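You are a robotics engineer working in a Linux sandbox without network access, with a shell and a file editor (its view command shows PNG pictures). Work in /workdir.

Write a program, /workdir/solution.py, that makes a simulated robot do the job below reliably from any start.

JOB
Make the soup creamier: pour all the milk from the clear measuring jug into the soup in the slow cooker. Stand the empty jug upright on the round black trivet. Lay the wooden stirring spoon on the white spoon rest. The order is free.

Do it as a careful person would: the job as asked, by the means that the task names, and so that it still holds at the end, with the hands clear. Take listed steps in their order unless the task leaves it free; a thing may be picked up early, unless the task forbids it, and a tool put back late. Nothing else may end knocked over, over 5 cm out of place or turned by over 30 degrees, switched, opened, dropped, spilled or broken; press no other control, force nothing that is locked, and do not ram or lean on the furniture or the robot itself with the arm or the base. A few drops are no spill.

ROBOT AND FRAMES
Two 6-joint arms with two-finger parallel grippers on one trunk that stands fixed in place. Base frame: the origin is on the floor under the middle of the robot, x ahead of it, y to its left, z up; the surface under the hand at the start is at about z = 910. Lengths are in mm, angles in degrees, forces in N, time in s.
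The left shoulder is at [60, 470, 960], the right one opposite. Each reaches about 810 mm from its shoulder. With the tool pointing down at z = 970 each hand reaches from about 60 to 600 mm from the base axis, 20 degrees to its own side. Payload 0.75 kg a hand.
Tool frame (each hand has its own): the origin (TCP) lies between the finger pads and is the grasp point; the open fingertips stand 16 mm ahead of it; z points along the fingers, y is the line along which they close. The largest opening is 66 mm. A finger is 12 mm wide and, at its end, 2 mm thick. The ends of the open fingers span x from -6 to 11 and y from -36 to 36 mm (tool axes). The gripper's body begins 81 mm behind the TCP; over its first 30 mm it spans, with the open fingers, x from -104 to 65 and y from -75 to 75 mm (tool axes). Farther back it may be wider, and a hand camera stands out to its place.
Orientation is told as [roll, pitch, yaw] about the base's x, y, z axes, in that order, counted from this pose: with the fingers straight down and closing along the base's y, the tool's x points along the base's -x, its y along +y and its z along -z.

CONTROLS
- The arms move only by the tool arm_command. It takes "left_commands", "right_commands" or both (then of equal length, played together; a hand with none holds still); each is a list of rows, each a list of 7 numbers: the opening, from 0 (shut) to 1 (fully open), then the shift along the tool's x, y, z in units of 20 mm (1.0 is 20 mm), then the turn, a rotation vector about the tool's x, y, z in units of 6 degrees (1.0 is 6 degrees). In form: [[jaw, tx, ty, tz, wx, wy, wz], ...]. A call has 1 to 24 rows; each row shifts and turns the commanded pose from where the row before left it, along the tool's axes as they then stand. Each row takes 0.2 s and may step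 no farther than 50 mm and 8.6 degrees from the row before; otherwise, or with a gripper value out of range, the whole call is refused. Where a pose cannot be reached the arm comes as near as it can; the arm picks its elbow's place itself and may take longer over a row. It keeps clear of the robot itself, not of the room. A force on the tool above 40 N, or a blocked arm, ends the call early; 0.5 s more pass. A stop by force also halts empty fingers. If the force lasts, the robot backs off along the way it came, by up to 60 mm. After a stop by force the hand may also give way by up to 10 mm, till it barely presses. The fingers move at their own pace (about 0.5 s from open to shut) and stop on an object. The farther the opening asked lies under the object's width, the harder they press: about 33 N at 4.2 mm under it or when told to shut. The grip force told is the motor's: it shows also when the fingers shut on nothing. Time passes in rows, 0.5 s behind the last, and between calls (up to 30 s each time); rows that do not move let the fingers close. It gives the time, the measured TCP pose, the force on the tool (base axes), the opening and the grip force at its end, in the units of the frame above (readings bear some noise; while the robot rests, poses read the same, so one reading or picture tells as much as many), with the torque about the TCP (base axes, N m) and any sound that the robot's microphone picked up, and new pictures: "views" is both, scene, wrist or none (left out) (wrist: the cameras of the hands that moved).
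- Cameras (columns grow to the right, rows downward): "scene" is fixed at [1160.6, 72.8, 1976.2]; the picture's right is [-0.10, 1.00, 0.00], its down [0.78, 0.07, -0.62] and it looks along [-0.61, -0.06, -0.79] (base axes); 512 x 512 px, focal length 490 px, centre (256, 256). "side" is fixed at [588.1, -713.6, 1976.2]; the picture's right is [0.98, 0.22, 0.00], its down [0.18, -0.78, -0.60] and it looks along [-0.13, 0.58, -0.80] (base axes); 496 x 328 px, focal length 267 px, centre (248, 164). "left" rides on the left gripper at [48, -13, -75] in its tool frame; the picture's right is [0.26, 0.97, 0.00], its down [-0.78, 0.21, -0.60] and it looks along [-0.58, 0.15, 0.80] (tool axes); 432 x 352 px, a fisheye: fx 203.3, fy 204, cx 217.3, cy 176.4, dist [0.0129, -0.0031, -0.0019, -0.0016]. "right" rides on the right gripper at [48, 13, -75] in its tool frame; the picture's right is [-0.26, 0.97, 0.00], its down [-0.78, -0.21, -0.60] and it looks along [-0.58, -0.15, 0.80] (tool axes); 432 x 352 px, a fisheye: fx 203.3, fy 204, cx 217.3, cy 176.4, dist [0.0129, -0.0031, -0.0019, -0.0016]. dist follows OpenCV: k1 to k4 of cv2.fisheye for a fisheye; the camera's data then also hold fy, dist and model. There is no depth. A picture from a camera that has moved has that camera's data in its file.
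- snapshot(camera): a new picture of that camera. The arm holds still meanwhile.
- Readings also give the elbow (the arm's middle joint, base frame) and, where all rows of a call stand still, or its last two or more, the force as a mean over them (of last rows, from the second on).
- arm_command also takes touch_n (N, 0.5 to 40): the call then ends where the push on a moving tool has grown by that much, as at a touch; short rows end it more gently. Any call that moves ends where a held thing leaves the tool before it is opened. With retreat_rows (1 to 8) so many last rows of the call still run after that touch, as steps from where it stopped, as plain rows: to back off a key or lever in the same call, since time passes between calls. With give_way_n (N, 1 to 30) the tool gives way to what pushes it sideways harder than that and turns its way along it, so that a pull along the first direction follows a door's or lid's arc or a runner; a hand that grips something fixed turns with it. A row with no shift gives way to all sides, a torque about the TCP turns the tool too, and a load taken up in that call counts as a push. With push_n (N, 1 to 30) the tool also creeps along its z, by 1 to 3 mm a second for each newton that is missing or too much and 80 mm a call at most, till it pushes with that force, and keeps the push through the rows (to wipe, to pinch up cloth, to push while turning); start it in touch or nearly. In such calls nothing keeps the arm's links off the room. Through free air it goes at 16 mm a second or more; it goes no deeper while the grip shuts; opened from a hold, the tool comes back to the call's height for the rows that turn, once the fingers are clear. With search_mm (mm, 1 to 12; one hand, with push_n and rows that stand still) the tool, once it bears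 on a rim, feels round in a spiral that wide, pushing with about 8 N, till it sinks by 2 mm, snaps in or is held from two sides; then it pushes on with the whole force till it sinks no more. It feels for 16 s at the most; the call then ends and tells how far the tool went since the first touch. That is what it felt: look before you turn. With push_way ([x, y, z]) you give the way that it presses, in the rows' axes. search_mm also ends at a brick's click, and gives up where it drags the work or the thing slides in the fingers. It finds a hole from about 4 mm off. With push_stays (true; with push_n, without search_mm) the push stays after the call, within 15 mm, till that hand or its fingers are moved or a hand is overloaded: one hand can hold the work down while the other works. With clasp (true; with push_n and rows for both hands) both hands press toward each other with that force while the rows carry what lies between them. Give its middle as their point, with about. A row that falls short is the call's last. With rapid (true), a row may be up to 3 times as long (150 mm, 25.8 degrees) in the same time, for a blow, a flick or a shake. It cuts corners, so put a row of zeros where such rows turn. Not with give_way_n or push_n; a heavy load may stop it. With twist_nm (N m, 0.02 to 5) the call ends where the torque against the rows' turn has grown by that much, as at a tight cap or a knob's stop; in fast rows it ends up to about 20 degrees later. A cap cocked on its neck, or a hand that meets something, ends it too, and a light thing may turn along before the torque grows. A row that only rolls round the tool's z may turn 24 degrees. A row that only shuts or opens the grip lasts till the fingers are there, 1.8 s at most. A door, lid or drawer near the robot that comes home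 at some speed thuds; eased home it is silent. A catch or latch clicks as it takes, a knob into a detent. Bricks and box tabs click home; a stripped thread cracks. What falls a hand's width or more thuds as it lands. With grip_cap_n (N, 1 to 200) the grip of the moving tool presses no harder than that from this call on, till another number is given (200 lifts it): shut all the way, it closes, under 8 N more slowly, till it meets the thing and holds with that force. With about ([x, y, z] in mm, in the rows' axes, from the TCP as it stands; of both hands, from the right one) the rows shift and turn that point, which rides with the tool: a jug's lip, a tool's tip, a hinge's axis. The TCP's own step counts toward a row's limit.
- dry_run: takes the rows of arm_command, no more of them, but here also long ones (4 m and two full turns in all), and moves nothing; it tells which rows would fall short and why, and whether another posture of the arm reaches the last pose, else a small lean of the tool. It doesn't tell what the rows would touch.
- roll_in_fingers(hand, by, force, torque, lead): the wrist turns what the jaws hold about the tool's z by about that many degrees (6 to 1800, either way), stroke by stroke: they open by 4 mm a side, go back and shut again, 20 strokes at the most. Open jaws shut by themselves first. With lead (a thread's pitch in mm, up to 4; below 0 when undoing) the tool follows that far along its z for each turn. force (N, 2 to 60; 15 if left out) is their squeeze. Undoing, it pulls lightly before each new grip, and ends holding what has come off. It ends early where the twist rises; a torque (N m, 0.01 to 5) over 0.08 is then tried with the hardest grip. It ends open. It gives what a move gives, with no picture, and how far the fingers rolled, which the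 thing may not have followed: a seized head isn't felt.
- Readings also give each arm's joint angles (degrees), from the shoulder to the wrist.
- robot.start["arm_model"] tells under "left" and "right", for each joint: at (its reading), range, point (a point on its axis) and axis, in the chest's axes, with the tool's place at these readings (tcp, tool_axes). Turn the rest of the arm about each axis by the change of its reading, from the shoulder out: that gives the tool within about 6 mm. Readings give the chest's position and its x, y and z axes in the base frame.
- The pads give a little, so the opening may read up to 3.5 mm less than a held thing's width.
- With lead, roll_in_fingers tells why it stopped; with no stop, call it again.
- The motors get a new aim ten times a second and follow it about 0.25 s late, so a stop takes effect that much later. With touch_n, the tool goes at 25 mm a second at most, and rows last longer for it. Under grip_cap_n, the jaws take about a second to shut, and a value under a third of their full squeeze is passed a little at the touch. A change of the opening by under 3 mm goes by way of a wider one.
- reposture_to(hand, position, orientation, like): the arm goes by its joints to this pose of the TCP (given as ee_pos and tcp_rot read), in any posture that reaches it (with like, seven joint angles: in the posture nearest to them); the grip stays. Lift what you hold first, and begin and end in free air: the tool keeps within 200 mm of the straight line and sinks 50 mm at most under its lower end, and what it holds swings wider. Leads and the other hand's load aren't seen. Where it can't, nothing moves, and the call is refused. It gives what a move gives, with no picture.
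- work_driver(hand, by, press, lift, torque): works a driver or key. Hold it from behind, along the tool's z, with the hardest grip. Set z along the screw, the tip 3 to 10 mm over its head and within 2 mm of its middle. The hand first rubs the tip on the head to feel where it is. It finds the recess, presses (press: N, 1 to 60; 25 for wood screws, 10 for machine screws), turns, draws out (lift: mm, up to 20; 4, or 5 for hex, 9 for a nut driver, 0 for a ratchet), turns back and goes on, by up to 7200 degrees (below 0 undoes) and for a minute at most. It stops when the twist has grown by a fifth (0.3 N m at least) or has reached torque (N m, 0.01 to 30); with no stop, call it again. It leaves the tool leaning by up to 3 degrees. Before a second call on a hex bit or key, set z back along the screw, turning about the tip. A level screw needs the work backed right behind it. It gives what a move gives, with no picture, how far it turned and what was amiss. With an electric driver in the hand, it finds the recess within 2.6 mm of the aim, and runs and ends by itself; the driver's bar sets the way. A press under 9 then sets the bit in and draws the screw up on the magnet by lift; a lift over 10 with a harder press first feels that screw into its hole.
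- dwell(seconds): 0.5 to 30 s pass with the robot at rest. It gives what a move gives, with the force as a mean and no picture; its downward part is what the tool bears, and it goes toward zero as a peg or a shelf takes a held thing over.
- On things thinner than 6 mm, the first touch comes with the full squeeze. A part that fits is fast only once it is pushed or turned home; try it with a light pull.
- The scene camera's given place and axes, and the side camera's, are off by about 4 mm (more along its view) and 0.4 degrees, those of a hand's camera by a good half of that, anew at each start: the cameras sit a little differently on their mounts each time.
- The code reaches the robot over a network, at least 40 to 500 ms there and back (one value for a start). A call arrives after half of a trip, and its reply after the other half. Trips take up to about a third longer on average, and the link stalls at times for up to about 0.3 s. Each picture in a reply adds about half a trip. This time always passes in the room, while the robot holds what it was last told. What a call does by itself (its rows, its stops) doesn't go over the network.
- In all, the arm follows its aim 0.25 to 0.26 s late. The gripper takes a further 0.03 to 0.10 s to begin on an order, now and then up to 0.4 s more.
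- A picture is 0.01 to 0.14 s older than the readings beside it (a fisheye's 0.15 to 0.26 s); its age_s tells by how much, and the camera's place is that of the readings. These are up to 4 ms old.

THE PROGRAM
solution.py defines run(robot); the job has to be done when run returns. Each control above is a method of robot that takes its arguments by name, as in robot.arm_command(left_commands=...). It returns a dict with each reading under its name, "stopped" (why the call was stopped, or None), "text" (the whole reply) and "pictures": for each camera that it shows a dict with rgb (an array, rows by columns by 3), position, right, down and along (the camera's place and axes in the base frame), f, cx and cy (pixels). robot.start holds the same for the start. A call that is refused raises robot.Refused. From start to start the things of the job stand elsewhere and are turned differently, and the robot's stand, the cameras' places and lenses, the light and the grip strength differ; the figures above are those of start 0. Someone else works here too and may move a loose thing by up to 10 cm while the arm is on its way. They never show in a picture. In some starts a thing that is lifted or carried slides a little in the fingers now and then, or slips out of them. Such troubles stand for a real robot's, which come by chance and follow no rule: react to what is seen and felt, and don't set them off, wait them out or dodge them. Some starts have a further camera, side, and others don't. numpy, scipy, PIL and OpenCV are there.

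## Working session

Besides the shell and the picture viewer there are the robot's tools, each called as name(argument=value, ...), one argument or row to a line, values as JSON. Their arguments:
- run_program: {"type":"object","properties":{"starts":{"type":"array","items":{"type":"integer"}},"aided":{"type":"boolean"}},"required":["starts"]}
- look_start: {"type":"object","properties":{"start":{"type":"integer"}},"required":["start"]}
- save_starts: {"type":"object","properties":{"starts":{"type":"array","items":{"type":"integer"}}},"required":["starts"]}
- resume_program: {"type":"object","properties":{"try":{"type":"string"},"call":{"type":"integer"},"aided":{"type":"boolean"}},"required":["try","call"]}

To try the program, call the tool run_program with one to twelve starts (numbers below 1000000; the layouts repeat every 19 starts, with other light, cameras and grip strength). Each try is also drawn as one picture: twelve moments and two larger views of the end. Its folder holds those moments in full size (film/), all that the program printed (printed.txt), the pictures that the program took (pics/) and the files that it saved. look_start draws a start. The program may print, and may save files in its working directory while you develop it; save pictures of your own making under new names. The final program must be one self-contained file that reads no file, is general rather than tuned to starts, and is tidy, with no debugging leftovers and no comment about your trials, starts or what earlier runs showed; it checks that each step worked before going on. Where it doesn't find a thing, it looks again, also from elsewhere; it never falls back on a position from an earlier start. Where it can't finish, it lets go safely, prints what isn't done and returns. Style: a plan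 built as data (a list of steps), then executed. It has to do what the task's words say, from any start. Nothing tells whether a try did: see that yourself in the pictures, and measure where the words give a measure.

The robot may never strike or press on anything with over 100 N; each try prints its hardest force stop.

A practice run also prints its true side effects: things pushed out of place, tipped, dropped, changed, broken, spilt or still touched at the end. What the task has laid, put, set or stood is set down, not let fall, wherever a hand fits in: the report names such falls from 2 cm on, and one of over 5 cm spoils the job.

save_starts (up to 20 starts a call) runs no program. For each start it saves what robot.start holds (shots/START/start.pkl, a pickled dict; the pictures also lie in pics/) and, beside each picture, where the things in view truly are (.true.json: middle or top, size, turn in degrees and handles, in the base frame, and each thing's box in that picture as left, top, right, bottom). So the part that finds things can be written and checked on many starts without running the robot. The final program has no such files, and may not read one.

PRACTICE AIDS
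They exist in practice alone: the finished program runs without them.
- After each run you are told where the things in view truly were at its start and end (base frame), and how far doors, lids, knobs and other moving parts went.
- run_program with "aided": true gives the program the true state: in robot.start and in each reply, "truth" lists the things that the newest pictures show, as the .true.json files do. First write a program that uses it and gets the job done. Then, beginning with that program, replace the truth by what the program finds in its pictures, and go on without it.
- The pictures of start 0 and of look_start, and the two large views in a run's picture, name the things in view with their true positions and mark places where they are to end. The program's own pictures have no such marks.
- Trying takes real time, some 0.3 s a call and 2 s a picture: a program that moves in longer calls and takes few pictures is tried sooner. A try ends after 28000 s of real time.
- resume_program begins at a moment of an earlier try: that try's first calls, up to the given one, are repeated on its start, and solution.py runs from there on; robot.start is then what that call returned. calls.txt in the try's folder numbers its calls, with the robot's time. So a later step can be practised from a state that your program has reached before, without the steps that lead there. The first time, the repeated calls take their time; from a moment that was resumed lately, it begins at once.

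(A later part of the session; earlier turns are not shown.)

```bash
cd /workdir && cat src/b_vision.py
```

```text
# ---------------------------------------------------------------- pictures

LENS_CIRCLE = 1.08      # radians from a fisheye's axis that hold picture
FINGER = np.array([(14, -3, 5), (5, -3, 5), (-19, 4, -60), (-14, 4, -75), (28, 4, -48), (29, 22, -47),
                   (29, 22, -60), (23, 25, -75), (-14, 25, -75)], float)


class View:
    """A picture with its camera, and which of its pixels show the room."""

    def __init__(self, picture, tool=None, opening=None):
        self.lens = picture
        self.rgb = np.asarray(picture["rgb"], np.float32)
        self.eye = np.asarray(picture["position"], float)
        self.axes = np.array([picture["right"], picture["down"], picture["along"]], float)
        self.on_hand = tool is not None
        self.shown = np.zeros(self.rgb.shape[:2], np.float32)
        self.shown[3:-3, 3:-3] = 1
        if self.on_hand:
            rows, columns = np.indices(self.shown.shape)
            self.shown[np.hypot(columns - picture["cx"], rows - picture["cy"]) > LENS_CIRCLE * picture["f"]] = 0
            for side in (-1, 1):
                self.hide(carry(tool, (FINGER + (0, opening / 2, 0)) * (1, side, 1)))

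    def project(self, points):
        x, y, z = np.moveaxis((points - self.eye) @ self.axes.T, -1, 0)
        lens = self.lens
        if lens.get("model") == "fisheye":
            radius = np.hypot(x, y) + 1e-9
            angle = np.arctan2(radius, z)
            scale = angle * np.polyval([*lens["dist"][::-1], 1], np.minimum(angle, 1.4) ** 2) / radius
        else:
            scale = 1 / np.maximum(z, 1)
        return np.stack([lens["cx"] + lens["f"] * scale * x, lens["cy"] + lens.get("fy", lens["f"]) * scale * y], -1)

    def hide(self, corners):
        """Rule out the pixels that a convex body covers."""
        hull = cv2.convexHull(np.int32(np.round(self.project(corners))))
        cv2.fillConvexPoly(self.shown, hull, 0)
        cv2.polylines(self.shown, [hull], True, 0, 7)

    @cached_property
    def smooth(self):
        return cv2.GaussianBlur(self.rgb, (0, 0), 0.7)

    @cached_property
    def edges(self):
        return edge_directions(self.smooth, self.white)

    def edge_along(self, pixels, normals):
        """At each pixel, how well an edge with that normal shows, from -1 to 1."""
        return (sample(self.edges, pixels) * doubled(normals)).sum(-1) * sample(self.shown, pixels)

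    @cached_property
    def white(self):
        """The colour of white things on the table in this picture."""
        rgb, shown = self.from_above(TABLE, TABLE_AREA, 10.0)
        pixels = rgb[shown > 0.5] if (shown > 0.5).sum() > 200 else self.rgb.reshape(-1, 3)
        level = pixels.min(1)
        return np.maximum(pixels[level >= np.percentile(level, 92)].mean(0), 100)

    def from_above(self, height, area, pitch):
        """The picture laid flat on a level plane; rows run along y and columns along x."""
        x, y = np.meshgrid(np.arange(area[0], area[1], pitch), np.arange(area[2], area[3], pitch))
        pixels = self.project(np.stack([x, y, np.full_like(x, height)], -1))
        return sample(self.smooth, pixels), sample(self.shown, pixels)


def sample(image, pixels):
    return cv2.remap(image, np.ascontiguousarray(pixels, np.float32), None, cv2.INTER_LINEAR)


def edge_directions(rgb, white):
    """Per pixel, the direction across its edge as a doubled angle, of length 1 where the edge is clear."""
    dx, dy = (cv2.Sobel(rgb, -1, *order, scale=1 / 8) for order in ((1, 0), (0, 1)))
    xx, yy, xy = (cv2.GaussianBlur(part.mean(2), (0, 0), 0.7) for part in (dx * dx, dy * dy, dx * dy))
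    faint = float(0.012 * white.mean()) ** 2
    return np.dstack([xx - yy, 2 * xy]) / (xx + yy + faint)[..., None]


def doubled(normals):
    x, y = normals[..., 0], normals[..., 1]
    return np.stack([x * x - y * y, 2 * x * y], -1)


def across(tangents):
    return unit(tangents[..., ::-1] * (1, -1))


# ---------------------------------------------------------------- the shapes of the things

TABLE_AREA = (150.0, 950.0, -800.0, 620.0)

JUG_HEIGHT, JUG_FOOT, JUG_MOUTH, SPOUT = 145.0, 50.0, 60.0, 12.0
HANDLE_THICKNESS, HANDLE_WIDTH = 10.6, 21.6
HANDLE_LINE = [(93, 36), (95.6, 115), (94.4, 121.3), (90.7, 126.9), (85, 130.6), (78.5, 131.8), (63, 131.8)]
CROCK_HEIGHT, CROCK_OPENING, CROCK_OUTSIDE = 217.0, (139.0, 108.0), (172.0, 140.0)
TRIVET_HEIGHT, TRIVET_RADIUS = 19.0, 90.0
SPOON_PROFILE = [(-164.5, 2), (-160, 8), (-153, 12.8), (-143, 13.6), (-36, 11.2), (24, 9.9), (51, 10.3), (60, 14.2),
                 (73, 21.5), (85, 27), (102, 31.6), (121, 33.5), (138, 32.2), (153, 27.3), (160, 19), (164.5, 7)]
REST_PROFILE = [(-109, 6), (-103.5, 17), (-91, 22.7), (-17, 24), (-1.5, 35.5), (16, 43.5), (44, 47.5), (70, 44.5),
                (88, 36), (100, 25), (109, 10)]


@dataclass(frozen=True)
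class Shape:
    """How a thing looks, in its own frame: origin on the table, x along the thing."""
    name: str
    outline: Callable       # the eye's place -> the lines that show as edges
    level_lines: list       # those of them that are level and the same from everywhere
    patch: list             # level rings that bound a part of known colour
    colour: Callable        # white-balanced pixels -> how well each fits that colour, 0 to 1
    yaws: range
    has_handle: bool = False


def oval(a, b, z, count=48):
    angles = np.linspace(0, 2 * np.pi, count + 1)
    return np.c_[a * np.cos(angles), b * np.sin(angles), np.full(count + 1, z)]


def evenly(line, step):
    line = np.asarray(line, float)
    length = np.r_[0, np.cumsum(np.linalg.norm(np.diff(line, axis=0), axis=1))]
    marks = np.linspace(0, length[-1], max(3, int(length[-1] / step) + 1))
    return np.stack([np.interp(marks, length, column) for column in line.T], -1)


def mirrored(profile, z):
    half = np.c_[profile, np.full(len(profile), z)]
    return evenly(np.vstack([half, half[::-1] * (1, -1, 1), half[:1]]), 7)


def ramp(value, zero, one):
    return np.clip((value - zero) / (one - zero), 0, 1)


def saturation(rgb):
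    return 1 - rgb.min(-1) / (rgb.max(-1) + 0.02)


def white_glaze(rgb):
    return ramp(rgb.min(-1), 0.5, 0.75) * ramp(saturation(rgb), 0.35, 0.2)


def milk_white(rgb):
    return ramp(rgb.min(-1), 0.2, 0.35) * ramp(saturation(rgb), 0.4, 0.25)


def cast_iron(rgb):
    return ramp(rgb.max(-1), 0.75, 0.5) * ramp(saturation(rgb), 0.5, 0.3)


def light_wood(rgb):
    return ramp(rgb[..., 1], 0.22, 0.36) * ramp(1 - rgb[..., 2] / (rgb[..., 0] + 0.02), 0.15, 0.35)


def jug_rim():
    rim = oval(1, 1, JUG_HEIGHT, 60)
    from_spout = np.arctan2(rim[:, 1], -rim[:, 0])
    rim[:, :2] *= (JUG_MOUTH + SPOUT * np.exp(-(from_spout / 0.3) ** 2))[:, None]
    return rim


RIM = jug_rim()
HANDLE = evenly([(x, 0, z) for x, z in HANDLE_LINE], 4.5)


def handle_outline(eye):
    def skin(directions):
        return (directions * HANDLE_THICKNESS + np.tanh(5 * directions) * (0, HANDLE_WIDTH - HANDLE_THICKNESS, 0)) / 2
    sight = unit(HANDLE - eye)
    out = unit(np.cross(np.gradient(HANDLE, axis=0), sight))
    angles = np.radians(np.linspace(20, 160, 9))[:, None]
    round_end = np.cos(angles) * out[0] + np.sin(angles) * np.cross(out[0], sight[0])
    return [HANDLE + skin(out), HANDLE - skin(out), HANDLE[0] + skin(round_end)]


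def jug_outline(eye):
    taper = (JUG_MOUTH - JUG_FOOT) / JUG_HEIGHT
    half = np.arccos(np.clip((JUG_FOOT + taper * eye[2]) / (np.hypot(*eye[:2]) + 1e-9), -1, 0.99))
    front = np.radians(heading(eye)) + half * np.linspace(-1, 1, 21)
    lines = [RIM, np.c_[JUG_FOOT * np.cos(front), JUG_FOOT * np.sin(front), np.ones(21)]]
    heights = np.linspace(6, 105, 15)
    for angle in front[[0, -1]]:
        radii = JUG_FOOT + taper * heights
        lines.append(np.c_[radii * np.cos(angle), radii * np.sin(angle), heights])
    return lines + handle_outline(eye)


def flat_shape(name, lines, patch, colour, yaws):
    return Shape(name, lambda eye: lines, lines, patch, colour, yaws)


def jug_shape(level):
    radius = JUG_FOOT - 2.5 + (JUG_MOUTH - JUG_FOOT) * level / JUG_HEIGHT
    milk = oval(radius, radius, level, 52)
    return Shape("measuring jug", lambda eye: jug_outline(eye) + [milk], [oval(JUG_MOUTH, JUG_MOUTH, JUG_HEIGHT), milk],
                 [oval(42, 42, level)], milk_white, range(1), has_handle=True)


FULL_JUG, EMPTY_JUG = jug_shape(28.4), jug_shape(3.0)
CROCK = flat_shape("slow cooker", [oval(*CROCK_OPENING, CROCK_HEIGHT - 9, 72), oval(*CROCK_OUTSIDE, CROCK_HEIGHT - 6, 72)],
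                   [oval(166, 134, CROCK_HEIGHT - 6), oval(146, 115, CROCK_HEIGHT - 6)], white_glaze, range(0, 180, 6))
TRIVET = flat_shape("trivet", [oval(89, 89, TRIVET_HEIGHT - 3, 72)],
                    [oval(88, 88, TRIVET_HEIGHT - 3), oval(78, 78, TRIVET_HEIGHT - 3)], cast_iron, range(1))
SPOON = flat_shape("wooden spoon", [mirrored(SPOON_PROFILE, 6)], [mirrored(SPOON_PROFILE, 6)], light_wood, range(0, 360, 3))
REST = flat_shape("spoon rest", [mirrored(REST_PROFILE, 22)], [mirrored(REST_PROFILE, 22)], white_glaze, range(0, 360, 4))


# ---------------------------------------------------------------- finding a shape in a picture

@dataclass
class Sighting:
    pose: np.ndarray
    shown: float        # the share of the outline that lies in view
    matched: float      # the share of the whole outline that lies on edges of the picture
    colour: float

    @property
    def merit(self):
        """How sure a find this is, from 0 to 1; most of the thing has to be in view."""
        return self.matched / max(self.shown, 0.6) * min(1.0, self.colour / 0.6)

    @property
    def fit(self):
        """How well the part in view fits, from 0 to 1."""
        return self.matched / max(self.shown, 0.25)


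def trace(view, outline, pose):
    """The outline's points in the thing's frame, and their pixels and normals in the picture."""
    lines = outline(carry(inverse(pose), view.eye))
    points = np.vstack(lines)
    tangents = unit(np.vstack([np.gradient(line, axis=0) for line in lines]))
    pixels = view.project(carry(pose, points))
    return points, pixels, across(view.project(carry(pose, points + tangents)) - pixels)


def nearest_edges(view, pixels, normals, reach):
    """Along each normal, the offset of the likeliest edge and how clear it is (0 to 1)."""
    steps = np.arange(-reach - 1, reach + 1.01, 0.5)
    probes = pixels[:, None] + normals[:, None] * steps[:, None]
    beside = across(normals)[:, None] * 1.3
    profile = sum(sample(view.smooth, probes + side * beside) for side in (-1, 0, 1)) / 3
    slope = np.sqrt(((profile[:, 2:] - profile[:, :-2]) ** 2).mean(2))
    before, here, after = slope[:, :-2], slope[:, 1:-1], slope[:, 2:]
    steps, probes = steps[2:-2], probes[:, 2:-2]
    clear = ramp(view.edge_along(probes, normals[:, None]), 0.05, 0.5) * (here > before) * (here >= after)
    rank = clear * here ** 0.4 * np.exp(-(steps / reach) ** 2)
    best = np.arange(len(pixels)), rank.argmax(1)
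    peak = (after[best] - before[best]) / (2 * here[best] - before[best] - after[best] + 1e-6)
    return steps[best[1]] + 0.25 * np.clip(peak, -1, 1), clear[best]


def polish(view, shape, pose, prior, spread):
    """Pull the pose onto the picture's edges; it is held to the prior by the spread of its six parts."""
    probes = 0.1 * np.eye(6)
    for reach in (6, 5, 4, 3, 2.5, 2, 2):
        points, pixels, normals = trace(view, shape.outline, pose)
        offsets, clear = nearest_edges(view, pixels, normals, reach)
        slopes = np.stack([((view.project(carry(nudged(pose, probe), points)) - pixels) * normals).sum(1) / 0.1
                           for probe in probes], 1)
        astray, change, noise = difference(pose, prior), np.zeros(6), reach / 3
        for _ in range(4):
            weights = clear / (noise ** 2 + (offsets - slopes @ change) ** 2) / 2
            change = np.linalg.solve(slopes.T * weights @ slopes + np.diag(spread ** -2),
                                     slopes.T * weights @ offsets - astray / spread ** 2)
        pose = nudged(pose, change)
    return judge(view, shape, pose)


def judge(view, shape, pose):
    _, pixels, normals = trace(view, shape.outline, pose)
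    offsets, clear = nearest_edges(view, pixels, normals, 2.5)
    shown = sample(view.shown, pixels[None])[0]
    mask, half = patch_mask(shape, 0, 4.0)
    inside = np.c_[(columns - half) * 4.0, (rows - half) * 4.0, np.full(len(rows), shape.patch[0][0, 2])]
    spots = view.project(carry(pose, inside))[None]
    seen = sample(view.shown, spots)
    colour = (shape.colour(sample(view.smooth, spots) / view.white) * seen).sum() / (seen.sum() + 1)
    return Sighting(pose, shown.mean(), (clear * ramp(np.abs(offsets), 1.8, 0.8)).mean(), colour)


def patch_mask(shape, yaw, pitch):
    half = int(np.linalg.norm(shape.patch[0][:, :2], axis=1).max() / pitch) + 1
    mask = np.zeros((2 * half + 1,) * 2, np.float32)
    cv2.fillPoly(mask, [np.int32(np.round(carry(turn(z=yaw), ring)[:, :2] / pitch)) + half for ring in shape.patch], 1)
    return mask, half


def line_kernel(line, yaw, pitch):
    line = carry(turn(z=yaw), evenly(line, pitch))[:, :2]
    half = int(np.abs(line).max() / pitch) + 2
    kernel = np.zeros((2 * half + 1, 2 * half + 1, 2), np.float32)
    columns, rows = (np.int32(np.round(line / pitch)) + half).T
    np.add.at(kernel, (rows, columns), doubled(across(np.gradient(line, axis=0))) / len(line))
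    return kernel


def candidates(view, shape, area, floor, count=4, pitch=4.0):
    """The level poses in the area at which the shape's level lines and colour fit best."""
    rgb, shown = view.from_above(floor + shape.patch[0][0, 2], area, pitch)
    size = [fft.next_fast_len(int(n + 180 / pitch), True) for n in shown.shape]
    tint = fft.rfft2(np.float32((shape.colour(rgb / view.white) - 0.5) * shown), size)
    fields = []
    for line in shape.level_lines:
        rgb, shown = view.from_above(floor + line[0, 2], area, pitch)
        inside = cv2.erode(shown, np.ones((3, 3), np.uint8))
        fields += [fft.rfft2(part * inside, size) for part in cv2.split(edge_directions(rgb, view.white))]

    def correlate(spectra, kernels):
        product = 0
        for spectrum, kernel in zip(spectra, kernels):
            padded = np.zeros(size, np.float32)
            span = np.arange(len(kernel)) - len(kernel) // 2
            padded[np.ix_(-span, -span)] = kernel
            product = product + spectrum * fft.rfft2(padded)
        return fft.irfft2(product, size)[:shown.shape[0], :shown.shape[1]]

    scores = []
    for yaw in shape.yaws:
        lines = [part for line in shape.level_lines for part in cv2.split(line_kernel(line, yaw, pitch))]
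        mask, _ = patch_mask(shape, yaw, pitch)
        scores.append(correlate(fields, lines) * (0.5 + correlate([tint], [mask / mask.sum()])))
    score, which = np.max(scores, 0), np.argmax(scores, 0)
    for _ in range(count):
        row, column = np.unravel_index(score.argmax(), score.shape)
        yield shift(area[0] + column * pitch, area[2] + row * pitch, floor) @ turn(z=shape.yaws[which[row, column]])
        cv2.circle(score, (int(column), int(row)), int(25 / pitch), -1, -1)


def handle_turns(view, pose):
    """The jug's pose turned about its axis to the two yaws at which handle and spout fit best."""
    def outline(eye):
        return handle_outline(eye) + [RIM[22:39]]
    poses = [pose @ turn(z=yaw) for yaw in range(0, 360, 3)]
    traces = [trace(view, outline, turned) for turned in poses]
    score = view.edge_along(np.array([t[1] for t in traces]), np.array([t[2] for t in traces])).mean(1)
    first = score.argmax()
    score[np.abs(wrap(3 * (np.arange(len(poses)) - first))) < 20] = -1
    return [poses[first], poses[score.argmax()]]


def spread_of(view):
    """How far a level thing may seem out of place and tilted, given how well the camera's pose is known."""
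    return np.array([30, 30, 10, 3, 3, 30.0] if view.on_hand else [30, 30, 4, 0.4, 0.4, 30.0])


def search(view, shape, area=TABLE_AREA, floor=TABLE):
    """The best sighting of the shape standing anywhere in the area."""
    found, spread = [], spread_of(view)
    for pose in candidates(view, shape, area, floor):
        if shape.has_handle:
            round_body = flat_shape(shape.name, shape.level_lines, shape.patch, shape.colour, shape.yaws)
            body = polish(view, round_body, pose, pose, spread).pose
            found += [polish(view, shape, turned, shift(*place(pose)) @ turn(z=yaw_of(turned)), spread)
                      for turned in handle_turns(view, body)]
        else:
            found.append(polish(view, shape, pose, pose, spread))
    return max(found, key=lambda sighting: sighting.merit)


def track(view, shape, guess, reach=(30, 30, 18), spread=None):
    """The best sighting of the shape within reach of a guessed pose."""
    moves = np.stack(np.meshgrid(*(np.arange(-r, r + 1, 3.0) for r in reach)), -1).reshape(-1, 3)
    points, _, normals = trace(view, shape.outline, guess)
    score = view.edge_along(view.project(carry(guess, points[::2]) + moves[:, None]), normals[::2]).mean(1)
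    found = []
    for _ in range(3):
        move = moves[score.argmax()]
        found.append(polish(view, shape, shift(*move) @ guess, guess, np.array(spread or spread_of(view), float)))
        score[np.linalg.norm(moves - move, axis=1) < 10] = -1
    return max(found, key=lambda sighting: sighting.matched)


def spot(view, shape, guess):
    """The best sighting of the shape at a guessed pose or wherever it has been pushed from there."""
    x, y, z = place(guess)
    found = track(view, shape, guess), search(view, shape, (x - 300, x + 300, y - 300, y + 300), z)
    return max(found, key=lambda sighting: sighting.merit)


def hide_spoon(view, spoon):
    for part in (SPOON_PROFILE[:7], SPOON_PROFILE[6:]):
        view.hide(carry(spoon, np.vstack([mirrored(part, 2), mirrored(part, 10)])))
```

```bash
cd /workdir && cat dev/log.py dev/ov.py
```

```text
# ======== development logging
import pickle, time
np.set_printoptions(suppress=True,precision=1,linewidth=220)
_T={}; _pic=[0]
def _P(p): return np.r_[place(p),yaw_of(p),rotation_vector(p[:3,:3]@levelled(p)[:3,:3].T)[:2]]
_NAMES={'slow cooker':'stoneware crock'}
def _true(name):
    o=_T.get(_NAMES.get(name,name))
    if not o: return ''
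    P=shift(*o['centre'])@turn(z=o['yaw'])
    if 'jug' in name: P=P@shift(x=-14)
    return 'true %s yaw %s tilt %s z %s'%(place(P),o['yaw'],o['tilt'],o['foot_top_z'])
def _wrap(name):
    f=globals()[name]
    def g(view,shape,*a,**k):
        _d[0]+=1; r=f(view,shape,*a,**k); _d[0]-=1
        if _d[0]==0:
            print('   #%d %s %s %s'%(view.n,view.cam,name,shape.name+(' (empty)' if shape is EMPTY_JUG else '')),_P(r.pose),'merit %.2f fit %.2f shown %.2f col %.2f'%(r.merit,r.fit,r.shown,r.colour),_true(shape.name))
            _LOG.append(dict(n=view.n,cam=view.cam,fn=name,shape=shape.name,empty=shape is EMPTY_JUG,args=a,pose=r.pose,merit=r.merit,fit=r.fit,shown=r.shown,tool=view.tool,opening=view.opening,truth=dict(_T))); pickle.dump(_LOG,open('log.pkl','wb'))
        return r
    globals()[name]=g
_d=[0]; _LOG=[]; _last=['']
for _n in('search','track','spot'): _wrap(_n)
_vi=View.__init__
def _init(self,picture,tool=None,opening=None): _vi(self,picture,tool,opening); self.n=_pic[0]; self.cam=_last[0]; self.tool=tool; self.opening=opening
View.__init__=_init
def _show(a,tag):
    r=a.reading;h=a.side
    print('   %s %s t %.0f'%(h,tag,r['time']),place(a.pose),'err',difference(a.pose,a.aim)[:3],'F',r[h+'_force'],'w',a.width,'q',np.delete(r[h+'_joint angles'],2).round(0),r.get('stopped') or '',_true(a.load.name) if a.load else '',r.get('sound') or '')
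_low=[False]
_play=Arm.play
def _p(self,poses):
    try: _play(self,poses)
    finally:
        if 'out of reach' in self.reading['text']: print('   SHORT',[l for l in self.reading['text'].split('\n') if 'out of reach' in l])
        if len(poses)>5 or _low[0] or self.reading.get('stopped'): _show(self,'lower' if _low[0] else 'move')
Arm.play=_p
_lower=Arm.lower
def _l(self,h):
    print('   lower to %.1f'%h); _low[0]=True
    try: return _lower(self,h)
    finally: _low[0]=False
Arm.lower=_l
_attempt=attempt
def attempt(job,*steps):
    def named(s):
        def g(job): print('==',s.__name__); s(job)
        g.__name__=s.__name__; return g
    return _attempt(job,*map(named,steps))
class _R:
    def __init__(s,r): s.r=r; s.start=r.start; s.Refused=r.Refused; s.note(r.start)
    def note(s,o):
        t=o.get('truth') or []
        for x in t:
            old=_T.get(x['name'])
            if x['name'] in('measuring jug','stoneware crock','trivet','wooden spoon','spoon rest'): _T[x['name']]=x
        if 'text' in o:
            for l in o['text'].split('\n'):
                if any(k in l.lower() for k in('sound','thud','heard','click')): print('   SOUND',l)
        return o
    def snapshot(s,camera): _pic[0]+=1; _last[0]=camera; return s.note(s.r.snapshot(camera=camera))
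    def arm_command(s,**k): return s.note(s.r.arm_command(**k))
_run=run
def run(robot): _run(_R(robot))
_grasp=grasp
def grasp(arm,*a):
    try: _grasp(arm,*a)
    finally: _show(arm,'grasped')
_release=release
def release(arm,o):
    n=arm.load.name; b=_true(n); _release(arm,o); _show(arm,'released'); print('     ',b); arm.look(); print('     ',_true(n))
# overlay logged sightings: ov.py run n n n ...
import sys,pickle,glob,json,os; sys.path.insert(0,'/workdir')
import importlib.util
from PIL import Image
src=''.join(open('/workdir/src/'+f).read() for f in('a_geom.py','b_vision.py','c_arm.py','d_job.py')); exec(src)
np.set_printoptions(suppress=True,precision=1,linewidth=200)
SH={s.name:s for s in(FULL_JUG,CROCK,TRIVET,SPOON,REST)}
def pics(run): return [f for f in sorted(glob.glob(f'/workdir/runs/{run}/pics/*.png'),key=lambda f:int(os.path.basename(f).split('_')[0])) if not os.path.basename(f).startswith('000')]
def picture(f):
    d=json.load(open(f[:-4]+'.json')); d['rgb']=np.array(Image.open(f).convert('RGB')); return d
def log(run): return pickle.load(open(f'/workdir/runs/{run}/log.pkl','rb'))
def view_of(run,e): return View(picture(pics(run)[e['n']-1]),e['tool'],e['opening'])
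def shape_of(e): return EMPTY_JUG if e['empty'] else SH[e['shape']]
def draw(view,items,sc=2,text=''):
    im=cv2.resize(np.uint8(view.rgb*(0.6+0.4*view.shown[...,None])),None,fx=sc,fy=sc,interpolation=cv2.INTER_CUBIC)
    for k,(sh,pose) in enumerate(items):
        _,px,_=trace(view,sh.outline,pose)
        for p in px: cv2.circle(im,tuple(np.int32((p+.5)*sc).tolist()),1,[(255,0,0),(0,255,0),(0,128,255)][k%3],-1)
    cv2.putText(im,text,(4,16),0,0.55,(255,255,0),1); return im
def sheet(ims,cols=2):
    h=max(i.shape[0] for i in ims);w=max(i.shape[1] for i in ims); W=np.zeros((h*((len(ims)+cols-1)//cols),w*cols,3),np.uint8)
    for k,i in enumerate(ims): W[k//cols*h:k//cols*h+i.shape[0],k%cols*w:k%cols*w+i.shape[1]]=i
    Image.fromarray(W).save('/workdir/dev/c.png')
if __name__=='__main__':
    run=sys.argv[1]; L=log(run); ims=[]
    for n in map(int,sys.argv[2:]):
        es=[e for e in L if e['n']==n]; ims.append(draw(view_of(run,es[0]),[(shape_of(e),e['pose']) for e in es],text='%d '%n+' '.join('%.2f'%e['merit'] for e in es)))
    sheet(ims)
```

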